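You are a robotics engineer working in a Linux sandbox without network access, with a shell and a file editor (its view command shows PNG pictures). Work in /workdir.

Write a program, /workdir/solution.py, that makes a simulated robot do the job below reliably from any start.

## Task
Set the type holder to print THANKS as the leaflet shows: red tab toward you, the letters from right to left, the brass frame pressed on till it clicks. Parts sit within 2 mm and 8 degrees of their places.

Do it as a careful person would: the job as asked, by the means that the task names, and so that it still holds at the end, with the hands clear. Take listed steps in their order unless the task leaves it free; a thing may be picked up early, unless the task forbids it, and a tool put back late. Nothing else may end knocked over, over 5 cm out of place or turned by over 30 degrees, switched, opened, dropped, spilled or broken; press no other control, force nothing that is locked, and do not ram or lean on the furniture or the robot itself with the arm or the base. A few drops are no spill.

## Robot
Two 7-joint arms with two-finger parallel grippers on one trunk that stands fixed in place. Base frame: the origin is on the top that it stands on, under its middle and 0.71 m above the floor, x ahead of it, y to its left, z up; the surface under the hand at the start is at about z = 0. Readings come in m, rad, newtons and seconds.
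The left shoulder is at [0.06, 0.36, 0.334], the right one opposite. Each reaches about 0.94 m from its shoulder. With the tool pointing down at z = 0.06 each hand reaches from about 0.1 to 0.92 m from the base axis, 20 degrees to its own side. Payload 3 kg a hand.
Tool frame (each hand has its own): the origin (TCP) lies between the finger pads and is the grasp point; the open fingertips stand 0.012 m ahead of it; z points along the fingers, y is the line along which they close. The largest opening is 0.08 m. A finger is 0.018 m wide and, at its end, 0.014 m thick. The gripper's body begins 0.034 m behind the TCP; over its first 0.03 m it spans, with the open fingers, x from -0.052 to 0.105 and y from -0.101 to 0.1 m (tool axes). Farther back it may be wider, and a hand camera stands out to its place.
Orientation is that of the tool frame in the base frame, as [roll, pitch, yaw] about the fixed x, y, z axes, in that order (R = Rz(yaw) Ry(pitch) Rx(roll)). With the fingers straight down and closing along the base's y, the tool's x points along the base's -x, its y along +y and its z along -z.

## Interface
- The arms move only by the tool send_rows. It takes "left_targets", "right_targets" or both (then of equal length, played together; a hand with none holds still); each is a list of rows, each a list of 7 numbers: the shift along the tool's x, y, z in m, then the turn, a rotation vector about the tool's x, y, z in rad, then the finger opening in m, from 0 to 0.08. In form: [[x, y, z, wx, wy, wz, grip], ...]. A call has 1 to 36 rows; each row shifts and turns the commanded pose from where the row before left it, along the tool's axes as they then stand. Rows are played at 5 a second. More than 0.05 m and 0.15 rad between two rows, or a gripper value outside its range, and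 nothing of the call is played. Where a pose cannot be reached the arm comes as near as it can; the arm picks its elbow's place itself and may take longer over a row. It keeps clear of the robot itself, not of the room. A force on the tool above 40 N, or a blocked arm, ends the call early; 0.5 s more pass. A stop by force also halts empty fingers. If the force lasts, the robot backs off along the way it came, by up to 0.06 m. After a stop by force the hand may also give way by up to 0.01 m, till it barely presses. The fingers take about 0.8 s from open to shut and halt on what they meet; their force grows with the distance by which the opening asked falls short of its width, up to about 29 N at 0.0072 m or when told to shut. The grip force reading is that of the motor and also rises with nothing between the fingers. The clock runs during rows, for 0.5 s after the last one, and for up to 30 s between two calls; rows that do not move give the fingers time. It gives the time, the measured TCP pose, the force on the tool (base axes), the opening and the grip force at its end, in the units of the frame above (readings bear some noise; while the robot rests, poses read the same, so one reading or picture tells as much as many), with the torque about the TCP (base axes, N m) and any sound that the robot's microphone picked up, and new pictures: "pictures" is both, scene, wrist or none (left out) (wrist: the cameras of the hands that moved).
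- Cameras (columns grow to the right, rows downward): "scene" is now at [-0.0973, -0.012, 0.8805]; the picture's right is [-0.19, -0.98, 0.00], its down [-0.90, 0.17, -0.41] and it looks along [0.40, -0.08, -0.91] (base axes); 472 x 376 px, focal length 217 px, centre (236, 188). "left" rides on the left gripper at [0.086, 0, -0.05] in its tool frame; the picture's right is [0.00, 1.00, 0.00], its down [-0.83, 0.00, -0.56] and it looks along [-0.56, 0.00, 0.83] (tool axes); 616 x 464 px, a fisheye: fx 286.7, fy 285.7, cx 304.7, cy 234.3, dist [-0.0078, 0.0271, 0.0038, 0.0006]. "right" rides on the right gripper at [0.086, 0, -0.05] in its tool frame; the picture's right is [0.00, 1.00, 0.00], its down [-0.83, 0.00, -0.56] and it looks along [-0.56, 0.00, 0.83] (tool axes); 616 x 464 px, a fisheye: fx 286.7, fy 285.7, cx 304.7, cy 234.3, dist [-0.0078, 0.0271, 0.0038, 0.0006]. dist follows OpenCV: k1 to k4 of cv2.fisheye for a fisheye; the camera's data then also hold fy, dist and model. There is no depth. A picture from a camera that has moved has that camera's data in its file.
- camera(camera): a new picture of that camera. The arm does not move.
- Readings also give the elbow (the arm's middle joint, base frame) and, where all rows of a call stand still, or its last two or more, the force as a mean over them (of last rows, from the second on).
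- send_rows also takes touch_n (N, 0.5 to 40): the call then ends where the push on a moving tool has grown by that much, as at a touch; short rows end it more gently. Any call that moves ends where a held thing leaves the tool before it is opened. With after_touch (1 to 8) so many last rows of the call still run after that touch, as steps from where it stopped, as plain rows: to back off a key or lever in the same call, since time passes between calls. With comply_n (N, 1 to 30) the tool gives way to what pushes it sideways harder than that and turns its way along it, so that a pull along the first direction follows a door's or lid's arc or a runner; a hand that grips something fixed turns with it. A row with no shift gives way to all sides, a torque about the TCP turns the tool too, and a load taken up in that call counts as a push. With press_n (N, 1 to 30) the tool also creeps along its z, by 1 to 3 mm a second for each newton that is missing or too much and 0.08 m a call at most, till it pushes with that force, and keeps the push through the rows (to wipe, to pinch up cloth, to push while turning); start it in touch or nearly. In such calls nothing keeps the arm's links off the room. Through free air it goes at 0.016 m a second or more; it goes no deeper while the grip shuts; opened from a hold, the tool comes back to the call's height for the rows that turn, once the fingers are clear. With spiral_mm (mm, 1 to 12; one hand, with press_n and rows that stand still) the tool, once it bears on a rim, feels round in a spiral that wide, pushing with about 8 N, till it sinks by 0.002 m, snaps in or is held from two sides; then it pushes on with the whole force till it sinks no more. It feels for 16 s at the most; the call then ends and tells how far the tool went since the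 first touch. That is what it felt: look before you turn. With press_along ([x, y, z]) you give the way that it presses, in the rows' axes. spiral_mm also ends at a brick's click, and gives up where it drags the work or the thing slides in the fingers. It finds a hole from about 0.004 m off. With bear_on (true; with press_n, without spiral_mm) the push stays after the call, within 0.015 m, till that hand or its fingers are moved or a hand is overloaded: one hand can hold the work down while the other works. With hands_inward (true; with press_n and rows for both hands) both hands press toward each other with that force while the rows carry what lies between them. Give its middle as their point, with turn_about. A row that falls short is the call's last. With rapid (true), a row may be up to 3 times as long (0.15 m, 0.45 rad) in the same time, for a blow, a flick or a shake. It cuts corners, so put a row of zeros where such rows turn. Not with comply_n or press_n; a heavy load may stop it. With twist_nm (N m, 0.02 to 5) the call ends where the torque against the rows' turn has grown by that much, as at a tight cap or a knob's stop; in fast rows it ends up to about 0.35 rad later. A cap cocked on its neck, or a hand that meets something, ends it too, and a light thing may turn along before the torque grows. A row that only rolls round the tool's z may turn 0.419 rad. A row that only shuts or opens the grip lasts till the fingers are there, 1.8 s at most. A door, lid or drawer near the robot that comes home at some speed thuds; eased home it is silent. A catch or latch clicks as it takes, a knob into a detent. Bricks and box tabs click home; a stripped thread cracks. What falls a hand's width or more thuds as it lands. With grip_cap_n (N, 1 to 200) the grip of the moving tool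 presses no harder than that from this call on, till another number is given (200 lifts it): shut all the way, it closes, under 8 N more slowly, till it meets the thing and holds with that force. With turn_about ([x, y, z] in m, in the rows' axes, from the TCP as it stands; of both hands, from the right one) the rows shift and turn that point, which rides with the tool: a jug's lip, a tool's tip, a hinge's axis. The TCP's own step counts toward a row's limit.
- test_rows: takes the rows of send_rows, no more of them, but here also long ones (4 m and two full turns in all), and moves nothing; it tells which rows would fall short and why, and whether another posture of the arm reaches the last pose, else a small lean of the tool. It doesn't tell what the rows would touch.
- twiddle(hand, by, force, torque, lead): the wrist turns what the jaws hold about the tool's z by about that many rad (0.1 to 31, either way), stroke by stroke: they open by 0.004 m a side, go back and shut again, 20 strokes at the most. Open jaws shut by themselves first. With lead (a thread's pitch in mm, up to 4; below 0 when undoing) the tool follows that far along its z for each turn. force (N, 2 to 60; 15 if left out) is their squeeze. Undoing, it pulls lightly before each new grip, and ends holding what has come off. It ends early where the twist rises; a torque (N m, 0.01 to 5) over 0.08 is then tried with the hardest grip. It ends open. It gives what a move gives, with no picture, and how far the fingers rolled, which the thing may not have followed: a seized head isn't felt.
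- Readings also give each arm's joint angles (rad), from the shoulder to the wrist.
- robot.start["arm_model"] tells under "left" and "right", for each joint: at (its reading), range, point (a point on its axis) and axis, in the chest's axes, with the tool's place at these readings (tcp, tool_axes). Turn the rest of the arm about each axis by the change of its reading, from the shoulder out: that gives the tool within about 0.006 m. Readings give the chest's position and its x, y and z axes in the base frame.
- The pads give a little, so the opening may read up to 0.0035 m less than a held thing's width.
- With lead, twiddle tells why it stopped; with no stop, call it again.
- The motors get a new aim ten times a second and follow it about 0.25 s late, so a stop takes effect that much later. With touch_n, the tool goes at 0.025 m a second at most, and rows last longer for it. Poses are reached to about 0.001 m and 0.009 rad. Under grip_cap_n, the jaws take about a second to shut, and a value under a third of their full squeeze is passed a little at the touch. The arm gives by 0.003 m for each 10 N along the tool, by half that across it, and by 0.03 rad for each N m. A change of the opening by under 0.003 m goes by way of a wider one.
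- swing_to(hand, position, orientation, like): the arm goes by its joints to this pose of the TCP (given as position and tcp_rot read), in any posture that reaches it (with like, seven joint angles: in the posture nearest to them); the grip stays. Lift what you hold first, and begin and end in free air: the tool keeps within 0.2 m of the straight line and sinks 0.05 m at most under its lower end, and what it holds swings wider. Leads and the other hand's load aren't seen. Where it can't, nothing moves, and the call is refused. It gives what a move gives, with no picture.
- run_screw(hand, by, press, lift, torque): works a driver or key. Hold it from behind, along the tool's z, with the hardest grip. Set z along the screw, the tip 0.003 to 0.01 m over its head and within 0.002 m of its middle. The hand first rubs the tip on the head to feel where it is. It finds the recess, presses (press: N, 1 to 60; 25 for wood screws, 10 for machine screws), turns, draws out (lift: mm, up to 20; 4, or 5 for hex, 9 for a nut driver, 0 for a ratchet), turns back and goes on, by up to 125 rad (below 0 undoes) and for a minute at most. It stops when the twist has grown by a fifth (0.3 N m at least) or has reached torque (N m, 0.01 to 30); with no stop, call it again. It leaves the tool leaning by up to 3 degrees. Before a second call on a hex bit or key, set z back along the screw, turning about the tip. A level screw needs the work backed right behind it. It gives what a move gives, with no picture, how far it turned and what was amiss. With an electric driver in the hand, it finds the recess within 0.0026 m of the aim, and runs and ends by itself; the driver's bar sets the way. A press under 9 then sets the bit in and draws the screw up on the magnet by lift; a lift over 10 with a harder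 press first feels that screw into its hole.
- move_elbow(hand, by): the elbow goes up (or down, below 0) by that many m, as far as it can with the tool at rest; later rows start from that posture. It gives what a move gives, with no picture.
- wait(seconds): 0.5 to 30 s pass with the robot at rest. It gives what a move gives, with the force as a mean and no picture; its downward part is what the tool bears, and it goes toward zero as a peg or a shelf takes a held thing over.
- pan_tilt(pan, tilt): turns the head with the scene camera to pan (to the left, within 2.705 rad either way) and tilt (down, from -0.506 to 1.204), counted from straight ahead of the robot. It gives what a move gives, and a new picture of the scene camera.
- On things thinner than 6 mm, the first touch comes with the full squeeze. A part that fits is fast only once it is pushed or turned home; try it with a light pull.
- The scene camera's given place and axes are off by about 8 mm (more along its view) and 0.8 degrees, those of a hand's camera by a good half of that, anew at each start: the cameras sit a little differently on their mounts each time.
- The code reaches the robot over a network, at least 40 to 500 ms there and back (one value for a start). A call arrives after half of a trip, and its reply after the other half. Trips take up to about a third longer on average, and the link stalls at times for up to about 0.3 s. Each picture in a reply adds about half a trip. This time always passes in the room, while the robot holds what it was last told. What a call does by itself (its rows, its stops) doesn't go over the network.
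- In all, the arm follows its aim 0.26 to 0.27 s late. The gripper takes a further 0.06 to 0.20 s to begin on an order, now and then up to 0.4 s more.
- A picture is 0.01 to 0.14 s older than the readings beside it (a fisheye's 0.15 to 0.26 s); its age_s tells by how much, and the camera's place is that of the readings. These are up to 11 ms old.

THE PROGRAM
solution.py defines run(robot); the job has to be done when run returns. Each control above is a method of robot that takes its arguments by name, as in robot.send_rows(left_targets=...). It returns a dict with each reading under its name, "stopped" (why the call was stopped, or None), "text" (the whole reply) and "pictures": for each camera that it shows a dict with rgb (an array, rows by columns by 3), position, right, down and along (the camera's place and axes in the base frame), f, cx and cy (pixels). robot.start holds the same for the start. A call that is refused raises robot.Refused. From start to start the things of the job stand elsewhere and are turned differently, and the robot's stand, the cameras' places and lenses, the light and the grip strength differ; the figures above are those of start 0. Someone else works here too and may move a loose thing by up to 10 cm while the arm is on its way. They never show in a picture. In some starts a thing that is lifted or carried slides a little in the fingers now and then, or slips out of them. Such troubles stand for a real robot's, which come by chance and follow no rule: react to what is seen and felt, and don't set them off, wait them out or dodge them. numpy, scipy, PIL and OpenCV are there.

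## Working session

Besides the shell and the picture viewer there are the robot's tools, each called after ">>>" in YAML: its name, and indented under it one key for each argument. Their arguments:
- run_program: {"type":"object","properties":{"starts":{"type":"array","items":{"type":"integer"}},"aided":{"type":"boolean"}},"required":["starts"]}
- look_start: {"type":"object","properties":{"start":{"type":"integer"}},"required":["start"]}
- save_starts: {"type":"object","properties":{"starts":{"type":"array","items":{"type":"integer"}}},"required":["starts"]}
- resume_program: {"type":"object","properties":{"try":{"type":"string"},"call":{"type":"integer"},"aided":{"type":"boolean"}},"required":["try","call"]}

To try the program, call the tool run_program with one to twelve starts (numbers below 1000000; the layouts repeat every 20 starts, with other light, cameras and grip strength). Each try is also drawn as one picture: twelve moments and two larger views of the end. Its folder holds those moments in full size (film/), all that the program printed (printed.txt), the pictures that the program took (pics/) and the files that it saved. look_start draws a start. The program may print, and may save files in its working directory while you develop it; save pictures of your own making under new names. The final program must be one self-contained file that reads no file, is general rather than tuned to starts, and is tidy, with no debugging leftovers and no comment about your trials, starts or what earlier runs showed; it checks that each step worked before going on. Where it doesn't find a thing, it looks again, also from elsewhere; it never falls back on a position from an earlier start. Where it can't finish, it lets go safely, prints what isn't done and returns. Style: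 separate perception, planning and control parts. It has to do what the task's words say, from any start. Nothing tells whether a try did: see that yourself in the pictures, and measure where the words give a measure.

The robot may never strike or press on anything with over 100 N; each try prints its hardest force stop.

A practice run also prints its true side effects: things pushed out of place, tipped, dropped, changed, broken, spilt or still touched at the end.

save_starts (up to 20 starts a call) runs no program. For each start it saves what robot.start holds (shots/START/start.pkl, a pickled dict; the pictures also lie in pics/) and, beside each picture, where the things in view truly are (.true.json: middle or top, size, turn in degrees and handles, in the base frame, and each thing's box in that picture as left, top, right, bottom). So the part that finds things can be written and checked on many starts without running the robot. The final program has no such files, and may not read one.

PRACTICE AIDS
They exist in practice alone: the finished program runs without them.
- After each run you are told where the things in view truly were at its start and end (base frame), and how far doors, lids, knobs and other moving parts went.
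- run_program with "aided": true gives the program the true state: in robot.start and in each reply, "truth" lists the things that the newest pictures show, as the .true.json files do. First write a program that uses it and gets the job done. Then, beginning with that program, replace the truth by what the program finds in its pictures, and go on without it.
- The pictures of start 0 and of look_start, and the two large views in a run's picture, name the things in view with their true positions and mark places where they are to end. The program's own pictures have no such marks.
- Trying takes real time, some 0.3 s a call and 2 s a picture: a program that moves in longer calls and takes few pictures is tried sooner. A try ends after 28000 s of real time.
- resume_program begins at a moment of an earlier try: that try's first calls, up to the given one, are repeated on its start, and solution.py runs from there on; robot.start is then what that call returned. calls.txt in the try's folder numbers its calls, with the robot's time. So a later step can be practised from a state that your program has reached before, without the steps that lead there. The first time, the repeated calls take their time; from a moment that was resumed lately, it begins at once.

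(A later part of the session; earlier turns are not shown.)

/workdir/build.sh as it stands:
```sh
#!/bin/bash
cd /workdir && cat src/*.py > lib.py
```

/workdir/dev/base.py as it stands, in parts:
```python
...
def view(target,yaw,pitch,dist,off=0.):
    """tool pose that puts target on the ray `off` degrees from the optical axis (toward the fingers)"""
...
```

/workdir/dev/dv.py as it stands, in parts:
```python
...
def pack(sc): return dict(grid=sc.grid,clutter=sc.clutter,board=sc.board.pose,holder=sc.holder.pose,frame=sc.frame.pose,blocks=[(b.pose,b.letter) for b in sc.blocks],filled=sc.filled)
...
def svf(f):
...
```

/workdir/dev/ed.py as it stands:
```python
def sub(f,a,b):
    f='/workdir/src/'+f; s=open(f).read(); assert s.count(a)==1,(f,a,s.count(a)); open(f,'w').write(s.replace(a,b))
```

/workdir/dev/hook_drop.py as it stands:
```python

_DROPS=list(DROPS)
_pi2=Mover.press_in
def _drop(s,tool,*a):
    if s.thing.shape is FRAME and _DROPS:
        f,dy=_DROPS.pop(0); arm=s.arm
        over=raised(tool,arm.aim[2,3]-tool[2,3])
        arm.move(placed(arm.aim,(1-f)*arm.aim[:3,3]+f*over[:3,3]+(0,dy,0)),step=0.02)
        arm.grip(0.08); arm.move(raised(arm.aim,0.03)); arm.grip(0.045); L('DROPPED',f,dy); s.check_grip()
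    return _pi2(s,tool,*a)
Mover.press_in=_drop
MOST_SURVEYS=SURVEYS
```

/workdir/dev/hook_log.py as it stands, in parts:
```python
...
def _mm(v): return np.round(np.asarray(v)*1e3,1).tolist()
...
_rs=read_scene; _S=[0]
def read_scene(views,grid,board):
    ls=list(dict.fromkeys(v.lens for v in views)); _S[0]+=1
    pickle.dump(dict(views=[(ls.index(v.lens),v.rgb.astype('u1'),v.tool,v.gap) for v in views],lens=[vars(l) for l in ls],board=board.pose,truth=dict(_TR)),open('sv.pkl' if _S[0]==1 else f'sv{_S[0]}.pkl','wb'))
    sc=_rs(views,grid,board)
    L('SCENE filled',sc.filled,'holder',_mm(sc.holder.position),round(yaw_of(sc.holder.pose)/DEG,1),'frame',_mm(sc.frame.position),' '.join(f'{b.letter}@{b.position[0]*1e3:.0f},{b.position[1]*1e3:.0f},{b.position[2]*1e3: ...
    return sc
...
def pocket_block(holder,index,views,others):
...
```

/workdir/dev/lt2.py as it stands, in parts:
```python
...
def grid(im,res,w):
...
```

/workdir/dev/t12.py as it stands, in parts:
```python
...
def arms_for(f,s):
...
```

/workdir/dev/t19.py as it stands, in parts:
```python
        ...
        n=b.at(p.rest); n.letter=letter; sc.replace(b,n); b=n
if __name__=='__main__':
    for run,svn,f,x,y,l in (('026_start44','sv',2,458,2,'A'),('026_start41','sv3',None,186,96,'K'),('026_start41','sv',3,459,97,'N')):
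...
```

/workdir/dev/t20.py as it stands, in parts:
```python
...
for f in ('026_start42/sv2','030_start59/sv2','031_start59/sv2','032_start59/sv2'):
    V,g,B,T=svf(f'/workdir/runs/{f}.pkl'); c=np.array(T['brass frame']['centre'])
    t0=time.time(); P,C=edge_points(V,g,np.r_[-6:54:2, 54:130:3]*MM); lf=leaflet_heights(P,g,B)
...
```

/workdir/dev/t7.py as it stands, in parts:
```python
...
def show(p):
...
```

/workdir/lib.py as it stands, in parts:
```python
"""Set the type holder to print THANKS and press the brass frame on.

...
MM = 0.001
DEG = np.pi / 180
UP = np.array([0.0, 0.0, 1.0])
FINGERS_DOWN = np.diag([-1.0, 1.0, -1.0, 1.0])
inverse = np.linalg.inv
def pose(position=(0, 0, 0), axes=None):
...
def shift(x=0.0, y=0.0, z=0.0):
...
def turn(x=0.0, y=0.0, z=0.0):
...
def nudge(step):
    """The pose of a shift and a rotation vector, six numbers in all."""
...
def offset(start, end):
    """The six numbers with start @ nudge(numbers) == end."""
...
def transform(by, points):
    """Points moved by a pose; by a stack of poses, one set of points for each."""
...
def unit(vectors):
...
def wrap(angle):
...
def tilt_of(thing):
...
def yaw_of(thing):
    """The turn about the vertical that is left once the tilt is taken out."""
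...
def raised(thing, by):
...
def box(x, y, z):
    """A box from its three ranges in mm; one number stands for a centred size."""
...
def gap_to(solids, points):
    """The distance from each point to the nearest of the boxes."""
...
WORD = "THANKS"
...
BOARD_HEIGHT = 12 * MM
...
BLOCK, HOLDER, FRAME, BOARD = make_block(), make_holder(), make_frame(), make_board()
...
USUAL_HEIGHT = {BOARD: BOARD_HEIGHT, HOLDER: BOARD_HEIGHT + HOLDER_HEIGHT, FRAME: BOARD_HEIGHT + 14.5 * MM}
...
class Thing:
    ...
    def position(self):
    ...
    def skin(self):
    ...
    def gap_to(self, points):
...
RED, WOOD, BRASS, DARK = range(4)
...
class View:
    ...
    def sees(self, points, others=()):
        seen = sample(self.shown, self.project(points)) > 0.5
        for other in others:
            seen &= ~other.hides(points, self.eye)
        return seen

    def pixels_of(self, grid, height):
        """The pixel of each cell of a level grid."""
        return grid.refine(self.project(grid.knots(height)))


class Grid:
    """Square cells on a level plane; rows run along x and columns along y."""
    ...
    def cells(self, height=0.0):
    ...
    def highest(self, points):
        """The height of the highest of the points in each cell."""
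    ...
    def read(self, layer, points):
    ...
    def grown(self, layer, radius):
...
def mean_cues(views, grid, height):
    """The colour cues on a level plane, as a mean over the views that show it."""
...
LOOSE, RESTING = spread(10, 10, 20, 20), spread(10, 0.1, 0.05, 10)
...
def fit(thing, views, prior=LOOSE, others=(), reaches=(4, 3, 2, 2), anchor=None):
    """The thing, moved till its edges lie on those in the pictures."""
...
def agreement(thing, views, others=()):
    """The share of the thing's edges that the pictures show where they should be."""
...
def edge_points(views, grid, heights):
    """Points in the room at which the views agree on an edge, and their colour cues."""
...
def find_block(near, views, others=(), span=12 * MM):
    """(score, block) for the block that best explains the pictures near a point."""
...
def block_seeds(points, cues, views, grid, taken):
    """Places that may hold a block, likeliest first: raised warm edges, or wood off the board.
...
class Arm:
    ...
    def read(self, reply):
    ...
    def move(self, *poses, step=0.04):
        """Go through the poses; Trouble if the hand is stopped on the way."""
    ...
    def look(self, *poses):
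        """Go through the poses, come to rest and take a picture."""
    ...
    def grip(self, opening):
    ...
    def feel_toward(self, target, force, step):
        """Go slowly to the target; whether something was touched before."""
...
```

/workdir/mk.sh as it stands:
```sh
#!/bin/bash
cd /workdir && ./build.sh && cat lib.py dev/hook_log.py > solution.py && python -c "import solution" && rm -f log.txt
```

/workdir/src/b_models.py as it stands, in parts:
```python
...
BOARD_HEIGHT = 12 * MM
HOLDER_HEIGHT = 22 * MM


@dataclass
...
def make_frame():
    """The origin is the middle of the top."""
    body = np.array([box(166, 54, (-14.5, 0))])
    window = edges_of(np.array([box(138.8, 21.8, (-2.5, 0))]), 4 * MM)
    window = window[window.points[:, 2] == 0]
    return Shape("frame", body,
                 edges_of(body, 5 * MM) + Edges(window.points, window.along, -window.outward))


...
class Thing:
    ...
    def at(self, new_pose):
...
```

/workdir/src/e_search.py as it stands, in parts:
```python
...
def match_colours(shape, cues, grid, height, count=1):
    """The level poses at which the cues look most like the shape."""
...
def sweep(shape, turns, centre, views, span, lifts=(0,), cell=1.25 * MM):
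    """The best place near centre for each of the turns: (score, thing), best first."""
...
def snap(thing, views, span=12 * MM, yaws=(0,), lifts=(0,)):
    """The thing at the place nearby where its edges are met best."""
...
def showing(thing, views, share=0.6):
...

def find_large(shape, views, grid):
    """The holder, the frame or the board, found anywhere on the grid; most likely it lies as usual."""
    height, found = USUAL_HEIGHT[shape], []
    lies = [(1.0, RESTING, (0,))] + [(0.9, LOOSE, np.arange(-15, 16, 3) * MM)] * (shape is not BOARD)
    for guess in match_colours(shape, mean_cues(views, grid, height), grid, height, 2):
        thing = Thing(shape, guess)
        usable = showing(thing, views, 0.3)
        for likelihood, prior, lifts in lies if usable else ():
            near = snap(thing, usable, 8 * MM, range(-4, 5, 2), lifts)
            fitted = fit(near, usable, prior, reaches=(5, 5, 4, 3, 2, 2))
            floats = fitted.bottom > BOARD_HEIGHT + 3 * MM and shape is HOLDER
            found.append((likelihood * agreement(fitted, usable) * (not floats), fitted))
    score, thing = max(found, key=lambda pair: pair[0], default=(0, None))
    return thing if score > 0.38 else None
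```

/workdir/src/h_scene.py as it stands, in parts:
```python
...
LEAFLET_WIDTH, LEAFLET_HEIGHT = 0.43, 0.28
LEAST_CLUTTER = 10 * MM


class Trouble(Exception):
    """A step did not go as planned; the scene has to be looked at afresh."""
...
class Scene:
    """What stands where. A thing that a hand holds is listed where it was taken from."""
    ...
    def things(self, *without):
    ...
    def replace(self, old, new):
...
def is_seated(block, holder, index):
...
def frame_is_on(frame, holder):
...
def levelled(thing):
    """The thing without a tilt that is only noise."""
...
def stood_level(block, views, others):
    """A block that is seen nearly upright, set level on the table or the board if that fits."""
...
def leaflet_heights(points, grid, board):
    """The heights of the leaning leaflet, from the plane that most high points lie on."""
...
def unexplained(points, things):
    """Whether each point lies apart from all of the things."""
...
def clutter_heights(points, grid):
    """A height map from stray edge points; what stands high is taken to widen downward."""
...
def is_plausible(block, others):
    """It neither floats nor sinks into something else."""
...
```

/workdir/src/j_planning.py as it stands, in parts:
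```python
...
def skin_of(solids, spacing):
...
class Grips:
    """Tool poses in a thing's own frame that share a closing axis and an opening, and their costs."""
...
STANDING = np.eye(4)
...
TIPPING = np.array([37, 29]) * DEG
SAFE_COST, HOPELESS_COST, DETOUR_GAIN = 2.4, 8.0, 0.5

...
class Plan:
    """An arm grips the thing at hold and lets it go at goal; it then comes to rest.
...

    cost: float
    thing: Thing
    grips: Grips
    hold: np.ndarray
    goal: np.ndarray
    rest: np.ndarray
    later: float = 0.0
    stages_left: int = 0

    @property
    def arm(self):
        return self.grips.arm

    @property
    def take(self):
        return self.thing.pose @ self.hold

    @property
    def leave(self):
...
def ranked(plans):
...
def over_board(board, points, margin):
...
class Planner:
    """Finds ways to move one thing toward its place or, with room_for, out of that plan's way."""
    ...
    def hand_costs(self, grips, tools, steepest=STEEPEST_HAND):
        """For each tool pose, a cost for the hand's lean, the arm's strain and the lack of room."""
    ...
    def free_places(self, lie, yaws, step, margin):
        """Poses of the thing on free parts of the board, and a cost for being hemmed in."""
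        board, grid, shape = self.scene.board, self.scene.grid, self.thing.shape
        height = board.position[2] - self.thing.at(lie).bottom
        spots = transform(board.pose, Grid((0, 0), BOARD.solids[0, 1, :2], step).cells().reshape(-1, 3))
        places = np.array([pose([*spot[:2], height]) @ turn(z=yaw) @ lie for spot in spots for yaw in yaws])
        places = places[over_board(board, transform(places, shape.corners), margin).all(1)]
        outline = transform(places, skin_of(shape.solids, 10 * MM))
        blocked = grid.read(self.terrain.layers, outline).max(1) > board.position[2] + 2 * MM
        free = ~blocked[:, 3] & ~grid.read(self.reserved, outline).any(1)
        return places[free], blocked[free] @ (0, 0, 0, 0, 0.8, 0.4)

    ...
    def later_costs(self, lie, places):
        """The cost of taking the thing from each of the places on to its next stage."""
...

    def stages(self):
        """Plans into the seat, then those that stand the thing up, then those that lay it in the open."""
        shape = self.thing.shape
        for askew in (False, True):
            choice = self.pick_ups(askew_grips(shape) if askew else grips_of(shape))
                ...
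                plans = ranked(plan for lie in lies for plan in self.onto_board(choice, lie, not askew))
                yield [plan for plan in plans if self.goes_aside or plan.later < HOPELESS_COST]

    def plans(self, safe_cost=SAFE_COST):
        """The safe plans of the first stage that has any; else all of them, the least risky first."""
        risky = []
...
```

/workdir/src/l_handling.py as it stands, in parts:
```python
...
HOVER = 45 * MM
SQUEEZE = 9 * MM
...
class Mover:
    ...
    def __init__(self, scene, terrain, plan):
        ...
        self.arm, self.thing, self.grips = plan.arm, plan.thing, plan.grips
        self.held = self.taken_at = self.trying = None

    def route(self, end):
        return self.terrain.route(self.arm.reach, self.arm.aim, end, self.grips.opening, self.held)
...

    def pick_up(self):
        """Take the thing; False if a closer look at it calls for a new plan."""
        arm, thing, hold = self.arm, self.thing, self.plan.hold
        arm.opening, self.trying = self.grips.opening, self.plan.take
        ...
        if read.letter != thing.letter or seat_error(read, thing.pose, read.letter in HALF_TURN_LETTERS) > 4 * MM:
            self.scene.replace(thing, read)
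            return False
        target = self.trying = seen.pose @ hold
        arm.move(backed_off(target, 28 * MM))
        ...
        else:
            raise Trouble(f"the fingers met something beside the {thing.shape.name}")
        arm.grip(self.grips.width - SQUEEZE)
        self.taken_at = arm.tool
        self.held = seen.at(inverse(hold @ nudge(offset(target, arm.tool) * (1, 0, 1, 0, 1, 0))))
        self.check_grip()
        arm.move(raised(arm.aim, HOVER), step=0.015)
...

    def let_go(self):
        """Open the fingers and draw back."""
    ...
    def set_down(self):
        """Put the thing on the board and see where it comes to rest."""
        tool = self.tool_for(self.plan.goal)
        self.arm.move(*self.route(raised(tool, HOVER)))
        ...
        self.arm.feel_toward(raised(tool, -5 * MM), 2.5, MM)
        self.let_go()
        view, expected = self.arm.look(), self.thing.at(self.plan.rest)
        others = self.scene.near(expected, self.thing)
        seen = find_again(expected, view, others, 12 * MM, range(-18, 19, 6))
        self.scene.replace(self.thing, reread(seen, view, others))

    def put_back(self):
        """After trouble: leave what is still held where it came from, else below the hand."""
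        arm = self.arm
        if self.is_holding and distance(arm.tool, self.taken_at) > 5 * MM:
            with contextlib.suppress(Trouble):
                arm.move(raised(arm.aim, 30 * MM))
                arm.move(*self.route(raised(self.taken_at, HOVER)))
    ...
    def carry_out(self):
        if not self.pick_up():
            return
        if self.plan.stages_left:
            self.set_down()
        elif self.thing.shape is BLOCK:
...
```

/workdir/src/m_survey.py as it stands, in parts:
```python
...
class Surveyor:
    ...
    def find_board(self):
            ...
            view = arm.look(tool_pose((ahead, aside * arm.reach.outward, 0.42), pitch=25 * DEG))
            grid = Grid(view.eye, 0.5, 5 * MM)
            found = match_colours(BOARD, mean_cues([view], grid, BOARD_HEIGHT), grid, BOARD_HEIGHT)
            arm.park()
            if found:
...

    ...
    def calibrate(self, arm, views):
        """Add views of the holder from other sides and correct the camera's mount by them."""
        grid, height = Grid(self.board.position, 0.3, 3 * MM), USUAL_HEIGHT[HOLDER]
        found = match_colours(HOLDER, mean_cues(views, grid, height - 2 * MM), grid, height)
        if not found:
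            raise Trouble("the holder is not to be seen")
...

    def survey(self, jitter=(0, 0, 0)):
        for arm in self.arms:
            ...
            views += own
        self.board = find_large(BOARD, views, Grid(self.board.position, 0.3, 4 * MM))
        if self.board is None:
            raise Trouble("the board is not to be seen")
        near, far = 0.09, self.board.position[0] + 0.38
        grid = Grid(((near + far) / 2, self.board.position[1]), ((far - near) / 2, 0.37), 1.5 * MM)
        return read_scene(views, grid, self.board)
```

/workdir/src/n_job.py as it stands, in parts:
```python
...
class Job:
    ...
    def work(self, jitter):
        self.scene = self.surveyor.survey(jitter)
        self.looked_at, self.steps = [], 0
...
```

View /workdir/v/a.png

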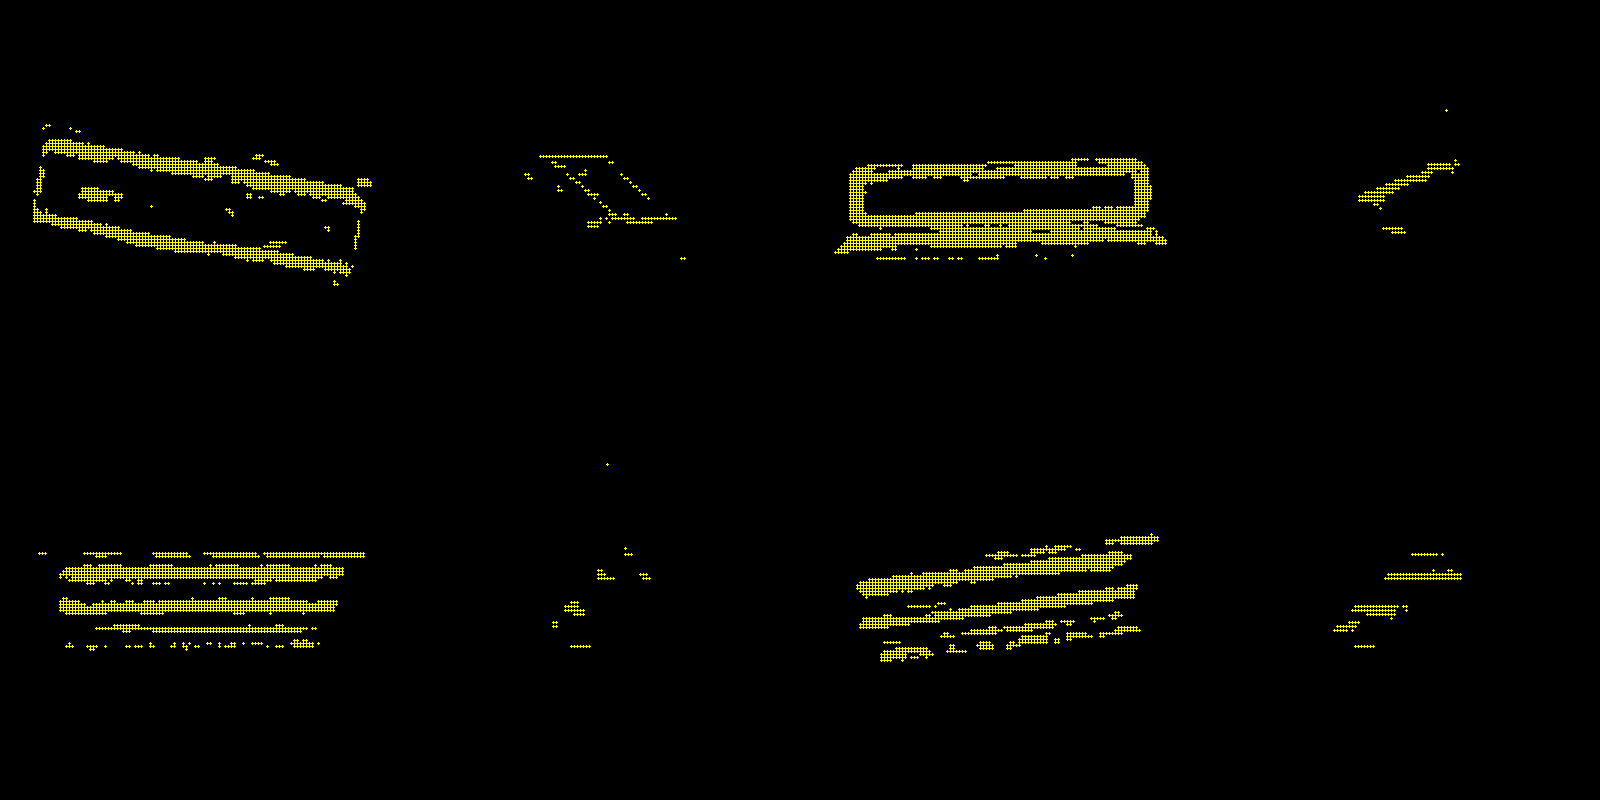

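```bash
cd /workdir && python - <<'EOF'
import sys; sys.path.insert(0,'dev')
from ed import sub
s=open('src/e_search.py').read()
s=s[:s.index('def find_large(')]+'''def colour_guesses(shape, views, grid, count=1):
    """Poses in which the shape, lying as usual, would best explain the colours on the grid."""
    height = USUAL_HEIGHT[shape]
    return match_colours(shape, mean_cues(views, grid, height), grid, height, count)


def leaning_guesses(brassy_points, views):
    """Poses for a frame that has fallen anyhow: along the points, and rolled about that line."""
    if len(brassy_points) < 200:
        return []
    points = brassy_points[np.linalg.norm(brassy_points - np.median(brassy_points, 0), axis=1) < 0.11]
    along = np.linalg.svd(points - points.mean(0), full_matrices=False)[2][0]
    across = unit(np.cross(UP, along))
    lengthwise = pose(points.mean(0), np.c_[along, across, np.cross(along, across)])
    turns = [lengthwise @ turn(0, pitch * DEG, yaw * DEG) @ turn(x=roll * DEG)
             for pitch, yaw in itertools.product((-2.5, 0, 2.5), repeat=2) for roll in range(0, 360, 10)]
    usable = showing(Thing(FRAME, lengthwise), views, 0.3)
    found = sweep(FRAME, turns, points.mean(0), usable, 18 * MM, np.arange(-16, 17, 2) * MM, 2 * MM)
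    return [thing.pose for _, thing in found[:4]]


def find_large(shape, guesses, views, others=()):
    """(score, thing) for the holder, the frame or the board near one of the guesses."""
    found = [(0, None)]
    for guess in guesses:
        usable = showing(Thing(shape, guess), views, 0.3)
        level = pose([*guess[:2, 3], USUAL_HEIGHT[shape]]) @ turn(z=yaw_of(guess))
        lies = [(1.0, level, RESTING, (0,)), (0.9, guess, LOOSE, np.arange(-15, 16, 3) * MM)]
        for likelihood, start, prior, lifts in lies[:1 + (shape is not BOARD)] if usable else ():
            near = snap(Thing(shape, start), usable, 8 * MM, range(-4, 5, 2), lifts)
            fitted = fit(near, usable, prior, others, (5, 5, 4, 3, 2, 2))
            floats = fitted.bottom > BOARD_HEIGHT + 3 * MM and shape is HOLDER
            found.append((likelihood * agreement(fitted, usable, others) * (not floats), fitted))
    return max(found, key=lambda pair: pair[0])


'''
open('src/e_search.py','w').write(s)
s=open('src/h_scene.py').read()
s=s[:s.index('def read_scene(')]+'''def find_stamp(views, grid, leaflet, brassy_points, before):
    """The holder and the frame; the pictures of them on the leaflet do not count."""
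    coarse = Grid(grid.cells().mean((0, 1)), np.array(grid.shape) * grid.cell / 2, 3 * MM)

    def guesses(shape):
        return [guess for guess in colour_guesses(shape, views, coarse, 6) if not grid.read(leaflet, guess[:3, 3])][:2]

    score, frame = find_large(FRAME, guesses(FRAME), views)
    if score < 0.7:
        leaning = find_large(FRAME, leaning_guesses(brassy_points, views), views)
        score, frame = max((score, frame), leaning, key=lambda pair: pair[0])
    if score < LEAST_LARGE_SCORE:
        raise Trouble("the frame is not to be seen")
    last_seen = [before.holder.pose] if before else []
    score, holder = find_large(HOLDER, guesses(HOLDER) + last_seen, views, [frame])
    if score < LEAST_LARGE_SCORE:
        raise Trouble("the holder is not to be seen")
    return levelled(holder), frame


def filled_pockets(scene, views, before):
    """The pockets that hold their letters; one that the frame covers is taken to be as before."""
    filled, covered = set(), frame_leans_on_holder(scene)
    for index in range(len(WORD)):
        block = pocket_block(scene.holder, index, views, scene.things(scene.board))
        if block and is_seated(block, scene.holder, index) or covered and before and index in before.filled:
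            filled.add(index)
    return filled


def frame_leans_on_holder(scene):
    high_points = scene.frame.skin[scene.frame.skin[:, 2] > scene.holder.position[2]]
    return len(high_points) > 0 and scene.holder.gap_to(high_points).min() < 18 * MM


def read_scene(views, grid, board, before=None):
    """Everything on the table, from views all over it."""
    points, cues = edge_points(views, grid, np.r_[-6:54:2, 54:130:3] * MM)
    leaflet = leaflet_heights(points, grid, board)
    stray = grid.read(grid.grown(leaflet, 6 * MM), points) == 0
    holder, frame = find_stamp(views, grid, leaflet, points[stray & (cues[:, BRASS] > 0.3)], before)
    scene = Scene(grid, None, board, holder, frame)
    scene.filled = filled_pockets(scene, views, before)

    stray &= unexplained(points, scene.things())
    taken = np.maximum(leaflet, grid.highest(np.vstack([thing.skin for thing in scene.things()])))
    for seed in block_seeds(points[stray], cues[stray], views, grid, taken)[:16]:
        if board.gap_to(seed[None])[0] < 0.2 and all(block.gap_to(seed[None])[0] > 6 * MM
                                                     for block in scene.blocks):
            score, block = find_block(seed, views, scene.things(board))
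            if score > 0.42 and is_plausible(block, scene.things()):
                scene.blocks.append(stood_level(block, views, scene.things(board)))
    # The like edges of neighbouring pockets match each other and show as points in the air.
    over_holder = holder.gap_to(points * (1, 1, 0) + holder.position[2] * UP) < MM
    points = points[stray & ~over_holder & unexplained(points, scene.blocks) & (points[:, 2] > -3 * MM)]
    scene.clutter = np.maximum(leaflet, clutter_heights(points, grid))
    return scene


'''
s=s.replace('LEAST_CLUTTER = 10 * MM\n','LEAST_CLUTTER = 10 * MM\nLEAST_LARGE_SCORE = 0.38\n')
open('src/h_scene.py','w').write(s)
sub('m_survey.py','''            grid = Grid(view.eye, 0.5, 5 * MM)
            found = match_colours(BOARD, mean_cues([view], grid, BOARD_HEIGHT), grid, BOARD_HEIGHT)
''','''            found = colour_guesses(BOARD, [view], Grid(view.eye, 0.5, 5 * MM))
''')
sub('m_survey.py','''        grid, height = Grid(self.board.position, 0.3, 3 * MM), USUAL_HEIGHT[HOLDER]
        found = match_colours(HOLDER, mean_cues(views, grid, height - 2 * MM), grid, height)
''','''        found = colour_guesses(HOLDER, views, Grid(self.board.position, 0.3, 3 * MM))
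''')
sub('m_survey.py','''        self.board = find_large(BOARD, views, Grid(self.board.position, 0.3, 4 * MM))
        if self.board is None:
            raise''','''        guesses = colour_guesses(BOARD, views, Grid(self.board.position, 0.3, 4 * MM), 2)
        score, self.board = find_large(BOARD, guesses, views)
        if score < LEAST_LARGE_SCORE:
            self.board = None
            raise''')
sub('m_survey.py','def survey(self, jitter=(0, 0, 0)):','def survey(self, jitter, before):')
sub('m_survey.py','return read_scene(views, grid, self.board)','return read_scene(views, grid, self.board, before)')
sub('n_job.py','self.surveyor.survey(jitter)','self.surveyor.survey(jitter, self.scene)')
h=open('dev/hook_log.py').read()
h=h.replace('def read_scene(views,grid,board):','def read_scene(views,grid,board,before):').replace('sc=_rs(views,grid,board)','sc=_rs(views,grid,board,before)').replace("'frame',_mm(sc.frame.position),","'frame',_mm(sc.frame.position),'t%.0f'%(tilt_of(sc.frame.pose)/DEG),")
open('dev/hook_log.py','w').write(h)
EOF
./build.sh; cd dev; cat > t21.py <<'EOF'
from dv import *
import types
from multiprocessing import Pool
def one(f):
    V,g,B,T=svf(f); S=[]
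    _fl=find_large
    def fl(*a):
        r=_fl(*a); S.append('%s%.2f'%(a[0].name[0],r[0])); return r
    lib.find_large=fl
    h=T['type holder']; R=turn(z=h['yaw']*DEG)
    hp=pose([*h['centre'][:2],0.034])@R@shift(y=0.005)
    before=types.SimpleNamespace(holder=Thing(HOLDER,hp@nudge([.002,.001,0,0,0,.02])),filled=set()) if not f.endswith('sv.pkl') else None
    t0=time.time(); P,C=edge_points(V,g,np.r_[-6:54:2, 54:130:3]*MM); lf=leaflet_heights(P,g,B); m=(C[:,BRASS]>0.3)&(g.read(g.grown(lf,6*MM),P)==0)
    try: H,F=find_stamp(V,g,lf,P[m],before)
    except Trouble as e: return f'{f[14:]} {S} {e} !!!'
    finally: lib.find_large=_fl
    fr=T['brass frame']; eh=(H.position-hp[:3,3])*1e3; ef=(transform(F.pose,[0,0,-.007])-fr['centre'])*1e3; et=tilt_of(F.pose)/DEG-fr['tilt']
    bad=np.abs(eh).max()>1.6 or np.abs(ef).max()>1.8 or abs(et)>2 or abs(wrap(yaw_of(H.pose)-h['yaw']*DEG))>1.5*DEG
    return f"{f[14:]} {S} h{eh.round(1)} f{ef.round(1)} tilt {fr['tilt']} {et:.1f} t{time.time()-t0:.0f} {'!!!'*bool(bad)}"
if __name__=='__main__':
    with Pool(2) as p:
        for r in p.imap(one,sys.argv[1:]): print(r,flush=True)
EOF
export OMP_NUM_THREADS=1; python t21.py /workdir/runs/03[0-2]_start59/sv2.pkl /workdir/runs/026_start42/sv{2,5,8}.pkl $(ls /workdir/runs/017_start11/sv*.pkl) /workdir/runs/021_start39/sv{2,3,4}.pkl
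```

```text
030_start59/sv2.pkl ['f0.84', 'h0.57'] h[ 0.3 -0.2  0. ] f[ 0.  -0.3  0.4] tilt 25 0.2 t6 
031_start59/sv2.pkl ['f0.48', 'f0.86', 'h0.52'] h[ 0.  -0.4 -0. ] f[-0.5 -0.2 -0.2] tilt 45 0.4 t8 
032_start59/sv2.pkl ['f0.49', 'f0.85', 'h0.56'] h[ 0.1 -0.1 -0. ] f[-0.2 -0.6 -0.2] tilt 46 0.4 t8 
026_start42/sv2.pkl ['f0.46', 'f0.77', 'h0.56'] h[-0.  -0.1 -0. ] f[ 0.1 -0.  -1.1] tilt 140 -3.2 t8 !!!
026_start42/sv5.pkl ['f0.54', 'f0.77', 'h0.58'] h[ 0.4 -0.   0. ] f[-0.1  0.1 -0.9] tilt 140 -3.6 t8 !!!
026_start42/sv8.pkl ['f0.45', 'f0.75', 'h0.55'] h[-0.1 -0.1 -0. ] f[-0.1  0.  -0.8] tilt 140 -3.2 t8 !!!
017_start11/sv.pkl ['f0.93', 'h0.98'] h[-0.1 -0.  -0. ] f[-0.3 -0.1 -0.5] tilt 0 0.0 t8 
017_start11/sv2.pkl ['f0.96', 'h0.75'] h[-0.5  0.3 -0. ] f[-0.1 -0.1 -0.5] tilt 0 0.0 t5 
017_start11/sv3.pkl ['f0.88', 'h0.77'] h[-0.4  0.4 -0. ] f[-0.1 -0.  -0.5] tilt 0 0.0 t5 
017_start11/sv4.pkl ['f0.78', 'h0.73'] h[-2.8  3.   0. ] f[ 0.3  0.3 -0.8] tilt 0 0.9 t5 !!!
021_start39/sv2.pkl ['f0.94', 'h0.55'] h[-0.3 -0.5 -0. ] f[-0.6 -0.  -0.5] tilt 0 0.0 t6 
021_start39/sv3.pkl ['f0.87', 'h0.56'] h[-0.2 -0.5  0. ] f[-0.7  0.5 -0.5] tilt 0 0.0 t6 
021_start39/sv4.pkl ['f0.90', 'h0.57'] h[-0.  -0.6  0. ] f[-0.5  0.3 -0.5] tilt 0 0.0 t5 
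```

```bash
cd /workdir && python - <<'EOF'
import sys; sys.path.insert(0,'dev')
from ed import sub
sub('h_scene.py','''    last_seen = [before.holder.pose] if before else []
    score, holder = find_large(HOLDER, guesses(HOLDER) + last_seen, views, [frame])
''','''    last_seen, letters = ([before.holder.pose], before.seated) if before else ([], [])
    score, holder = find_large(HOLDER, guesses(HOLDER) + last_seen, views, [frame, *letters])
''')
s=open('dev/t21.py').read()
s=s.replace("before=types.SimpleNamespace(holder=Thing(HOLDER,hp@nudge([.002,.001,0,0,0,.02])),filled=set())","before=Scene(g,None,B,Thing(HOLDER,hp@nudge([.001,.001,0,0,0,.01])),None,[],{i for i,l in enumerate(WORD) if abs(T[f'letter {l.lower()} block']['centre'][2]-0.036)<.0015})")
s=s.replace("t{time.time()-t0:.0f}","on{frame_is_on(F,H):d}")
open('dev/t21.py','w').write(s)
EOF
./build.sh; cd dev; export OMP_NUM_THREADS=1; timeout 570 python t21.py $(ls /workdir/runs/01[78]*/sv*.pkl /workdir/runs/02[16]*/sv{,2,3}.pkl /workdir/runs/03[0-2]*/sv2.pkl | grep -v start56) > /tmp/o.txt; wc -l /tmp/o.txt; grep -E '!!!|on1|^03' /tmp/o.txt; grep -o "h0\.[0-9]" /tmp/o.txt | sort | uniq -c;  grep -o "\['f0\.[0-9]" /tmp/o.txt | sort | uniq -c
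```

```text
74 /tmp/o.txt
017_start11/sv4.pkl ['f0.78', 'h0.74'] h[-3.1  2.8  0. ] f[ 0.3  0.3 -0.8] tilt 0 0.9 on1 !!!
026_start42/sv2.pkl ['f0.46', 'f0.77', 'h0.88'] h[ 0.1 -0.  -0. ] f[ 0.1 -0.  -1.1] tilt 140 -3.2 on0 !!!
026_start42/sv3.pkl ['f0.53', 'f0.76', 'h0.87'] h[ 0.1  0.2 -0. ] f[ 0.2  0.1 -1.3] tilt 140 -2.9 on0 !!!
030_start59/sv2.pkl ['f0.84', 'h0.90'] h[-0.2 -0.2  0. ] f[ 0.  -0.3  0.4] tilt 25 0.2 on0 
031_start59/sv2.pkl ['f0.48', 'f0.86', 'h0.92'] h[-0.1 -0.2 -0. ] f[-0.5 -0.2 -0.2] tilt 45 0.4 on0 
032_start59/sv2.pkl ['f0.49', 'f0.85', 'h0.91'] h[-0.2 -0.2  0. ] f[-0.2 -0.6 -0.2] tilt 46 0.4 on0 
      2 h0.7
     18 h0.8
     54 h0.9
      3 ['f0.4
      1 ['f0.5
      1 ['f0.7
      6 ['f0.8
     63 ['f0.9
```

```bash
cd /workdir && python - <<'EOF'
import sys; sys.path.insert(0,'dev')
from ed import sub
sub('j_planning.py','''    stages_left: int = 0

''','''    stages_left: int = 0
    is_drag: bool = False

''')
sub('j_planning.py','''        """Poses of the thing on free parts of the board, and a cost for being hemmed in."""
        board, grid, shape = self.scene.board, self.scene.grid, self.thing.shape
        height = board.position[2] - self.thing.at(lie).bottom
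        spots = transform(board.pose, Grid((0, 0), BOARD.solids[0, 1, :2], step).cells().reshape(-1, 3))
        places = np.array([pose([*spot[:2], height]) @ turn(z=yaw) @ lie for spot in spots for yaw in yaws])
        places = places[over_board(board, transform(places, shape.corners), margin).all(1)]
        outline = transform(places, skin_of(shape.solids, 10 * MM))
        blocked = grid.read(self.terrain.layers, outline).max(1) > board.position[2] + 2 * MM
''','''        """Poses of the thing on free parts of the board, and their costs."""
        board = self.scene.board
        height = board.position[2] - self.thing.at(lie).bottom
        spots = transform(board.pose, Grid((0, 0), BOARD.solids[0, 1, :2], step).cells().reshape(-1, 3))
        places = np.array([pose([*spot[:2], height]) @ turn(z=yaw) @ lie for spot in spots for yaw in yaws])
        return self.unblocked(places[over_board(board, transform(places, self.thing.shape.corners), margin).all(1)])

    def unblocked(self, places):
        """The places that nothing else takes up, and a cost for being hemmed in."""
        grid, outline = self.scene.grid, transform(places, skin_of(self.thing.shape.solids, 10 * MM))
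        blocked = grid.read(self.terrain.layers, outline).max(1) > BOARD_HEIGHT + 2 * MM
''')
sub('j_planning.py','''    def stages(self):
''','''    def drags(self):
        """Plans that hook a finger into the window of a leaning frame and pull it downhill till it lies flat."""
        frame = self.thing.pose @ turn(z=np.pi * (self.thing.pose[2, 1] > 0))
        slope = np.arctan2(-frame[2, 1], frame[2, 2])
        if not 10 * DEG < slope < 65 * DEG:
            return []
        flat = pose([*frame[:2, 3], USUAL_HEIGHT[FRAME]]) @ turn(z=yaw_of(frame))
        rests = np.array([flat @ shift(y=pull * MM) for pull in range(25, 75, 5)])
        rests, costs = self.unblocked(rests[over_board(self.scene.board, rests[:, :3, 3], 10 * MM)])
        later, askew, plans = self.later_costs(STANDING, rests), min(slope, 30 * DEG), []
        for arm, along, flip in itertools.product(self.arms, np.array([-20, 0, 20]) * MM, (0, np.pi)):
            hand = shift(along, HOOK_OPENING / 2) @ turn(z=flip) @ FINGERS_DOWN
            take = frame @ turn(x=askew) @ shift(0, 7 * MM, 7 * MM - WINDOW_HALF * np.sin(askew)) @ hand
            leaves = rests @ shift(0, WINDOW_HALF, 6 * MM) @ hand
            hold = inverse(self.thing.pose) @ take
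            grips = Grips(HOOK_OPENING, HOOK_OPENING, hold[None], np.abs([along]) / (40 * MM), arm)
            totals = costs + grips.costs + self.hand_costs(grips, take[None]) + self.hand_costs(grips, leaves)
            plans += [Plan(totals[i], self.thing, grips, hold, leaves[i] @ inverse(hold), rests[i], later[i], 1, True)
                      for i in np.flatnonzero(totals < np.inf)]
        return ranked(plans)

    def stages(self):
''')
sub('j_planning.py','''                yield [plan for plan in plans if self.goes_aside or plan.later < HOPELESS_COST]
''','''                yield [plan for plan in plans if self.goes_aside or plan.later < HOPELESS_COST]
            if shape is FRAME and not askew:
                yield self.drags()
''')
sub('j_planning.py','''SAFE_COST, HOPELESS''','''HOOK_OPENING = 24 * MM
SAFE_COST, HOPELESS''')
sub('b_models.py','''HOLDER_HEIGHT = 22 * MM
''','''HOLDER_HEIGHT = 22 * MM
WINDOW_HALF = 10.9 * MM
''')
sub('b_models.py','box(138.8, 21.8, (-2.5, 0))','box(138.8, 2 * WINDOW_HALF / MM, (-2.5, 0))')
sub('l_handling.py','''    def pick_up(self):
        """Take the thing; False if a closer look at it calls for a new plan."""
''','''    def reach_for(self):
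        """Bring the open fingers round the thing; it as it is seen, or None if that calls for a new plan."""
''')
sub('l_handling.py','''            self.scene.replace(thing, read)
            return False
''','''            self.scene.replace(thing, read)
            return None
''')
sub('l_handling.py','''        arm.grip(self.grips.width - SQUEEZE)
        self.taken_at = arm.tool
        self.held = seen.at(inverse(hold @ nudge(offset(target, arm.tool) * (1, 0, 1, 0, 1, 0))))
''','''        return seen

    def pick_up(self, seen):
        arm, hold = self.arm, self.plan.hold
        arm.grip(self.grips.width - SQUEEZE)
        self.taken_at = arm.tool
        self.held = seen.at(inverse(hold @ nudge(offset(seen.pose @ hold, arm.tool) * (1, 0, 1, 0, 1, 0))))
''')
sub('l_handling.py','''        self.trying = None
        return True
''','''        self.trying = None
''')
sub('l_handling.py','''        """Put the thing on the board and see where it comes to rest."""
''','')
sub('l_handling.py','''        self.let_go()
        view, expected = self.arm.look(), self.thing.at(self.plan.rest)
''','''        self.let_go()
        self.see_where_it_rests()

    def drag(self):
        self.arm.feel_toward(self.plan.leave, 15, 3 * MM)
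        self.arm.move(raised(self.arm.aim @ shift(y=0), HOVER), step=0.02)
        self.trying = None
        self.see_where_it_rests()

    def see_where_it_rests(self):
        view, expected = self.arm.look(), self.thing.at(self.plan.rest)
''')
sub('l_handling.py','''        if not self.pick_up():
            return
        if self.plan.stages_left:
''','''        seen = self.reach_for()
        if not seen:
            return
        if self.plan.is_drag:
            self.drag()
            return
        self.pick_up(seen)
        if self.plan.stages_left:
''')
sub('l_handling.py','''        self.arm.feel_toward(self.plan.leave, 15, 3 * MM)
        self.arm.move(raised(self.arm.aim @ shift(y=0), HOVER), step=0.02)
''','''        """Pull, then ease the finger off the thing and draw it out."""
        arm = self.arm
        start = arm.aim
        arm.feel_toward(self.plan.leave, 15, 3 * MM)
        eased = pose(3 * MM * unit((start - arm.aim)[:3, 3])) @ arm.aim
        arm.move(eased, raised(eased, HOVER), step=0.02)
''')
EOF
./build.sh; cd dev; export OMP_NUM_THREADS=1; python - <<'EOF'
from t18 import *
for r in ('030','031','032'):
    f=f'/workdir/runs/{r}_start59/'
    V,g,B,T=svf(f+'sv.pkl'); s0=read_scene(V,g,B) if r=='030' else s0
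    V,g,B,T=svf(f+'sv2.pkl'); sc=read_scene(V,g,B,s0); pickle.dump(pack(sc),open(f'/workdir/data/sc_{r}_start59_sv2.pkl','wb'))
    arms=arms_for(f+'sv2.pkl',59)
    print(sc.filled,[(b.letter,(b.position*1e3).round()) for b in sc.blocks])
    t0=time.time(); P=Planner(sc,arms,sc.frame).plans()
    for p in P[:3]: print('  ',show(p),p.is_drag,(p.take[:3,3]*1e3).round(1),(p.leave[:3,3]*1e3).round(1),(p.rest[:3,3]*1e3).round(),'%.1f'%p.later,'t%.1f'%(time.time()-t0))
EOF
```

```text
{0, 1, 2, 3, 4, 5} [('E', array([372.,  32.,  24.])), ('L', array([437., -26.,  24.]))]
   r c0.0 w24/24 y92p-0>y92p-0 lean25 rest0 True [229.1  -3.   39.1] [180.2  -4.2  32.5] [203.  -4.  27.] 0.9 t0.2
   l c0.0 w24/24 y-88p0>y-88p0 lean25 rest0 True [229.1  -3.   39.1] [180.2  -4.2  32.5] [203.  -4.  27.] 0.9 t0.2
   r c0.0 w24/24 y92p-0>y92p-0 lean25 rest0 True [229.1  -3.   39.1] [175.2  -4.4  32.5] [198.  -4.  27.] 0.9 t0.2
{0, 1, 2, 3, 4, 5} [('E', array([372.,  32.,  24.])), ('L', array([437., -26.,  24.]))]
   r c0.4 w24/24 y90p-0>y90p0 lean30 rest0 True [235.8   5.7  38.1] [181.6   5.7  32.5] [205.   6.  27.] 0.9 t0.2
   l c0.4 w24/24 y-90p0>y-90p0 lean30 rest0 True [235.8   5.7  38.1] [181.6   5.7  32.5] [205.   6.  27.] 0.9 t0.2
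   r c0.4 w24/24 y90p-0>y90p0 lean30 rest0 True [235.8   5.7  38.1] [176.6   5.7  32.5] [200.   6.  27.] 0.9 t0.2
{0, 1, 2, 3, 4, 5} [('E', array([372.,  32.,  24.])), ('L', array([437., -26.,  24.])), (None, array([306., -14.,  20.]))]
```

```bash
cd /workdir && ls && wc -l src/*.py && cat build.sh mk.sh mkdrop.sh lg.sh
```

```text
build.sh
data
dev
last.sh
lg.sh
lib.py
mk.sh
mkdrop.sh
mont.py
pics
runs
shots
solution.py
src
src_bak_027
start0
tab.py
v
   130 src/a_geometry.py
   193 src/b_models.py
   177 src/c_views.py
   125 src/d_fitting.py
   175 src/e_search.py
    48 src/f_stereo.py
   111 src/g_blocks.py
   206 src/h_scene.py
    46 src/hh_tracking.py
    75 src/i_reach.py
   435 src/j_planning.py
   130 src/k_control.py
   192 src/l_handling.py
    72 src/m_survey.py
   154 src/n_job.py
  2269 total
#!/bin/bash
cd /workdir && cat src/*.py > lib.py
#!/bin/bash
cd /workdir && ./build.sh && cat lib.py dev/hook_log.py > solution.py && python -c "import solution" && rm -f log.txt
#!/bin/bash
cd /workdir && ./mk.sh && (echo "DROPS=$1; SURVEYS=$2"; cat dev/hook_drop.py dev/cal59.py) >> solution.py && python -c "import solution" && rm -f log.txt
#!/bin/bash
# compact log view
sed 's/the force on the tool changed by as much as was asked.*F/TOUCH F/; s/stopped in row/row/; s/; the comm[a-z ]*//; s/tool went since the first touch/went/; s/it sank and bears again, or is held from two sides/sank/; s/send_rows //; s/np.float64//; s/-0\.0\([],]\)/0\1/g; s/ 0\.0\([],]\)/ 0\1/g; s/\[0\.0,/[0,/g; s/, /,/g' /workdir/runs/$1/log.txt | grep -v swing_to | cut -c1-${2:-200}
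```

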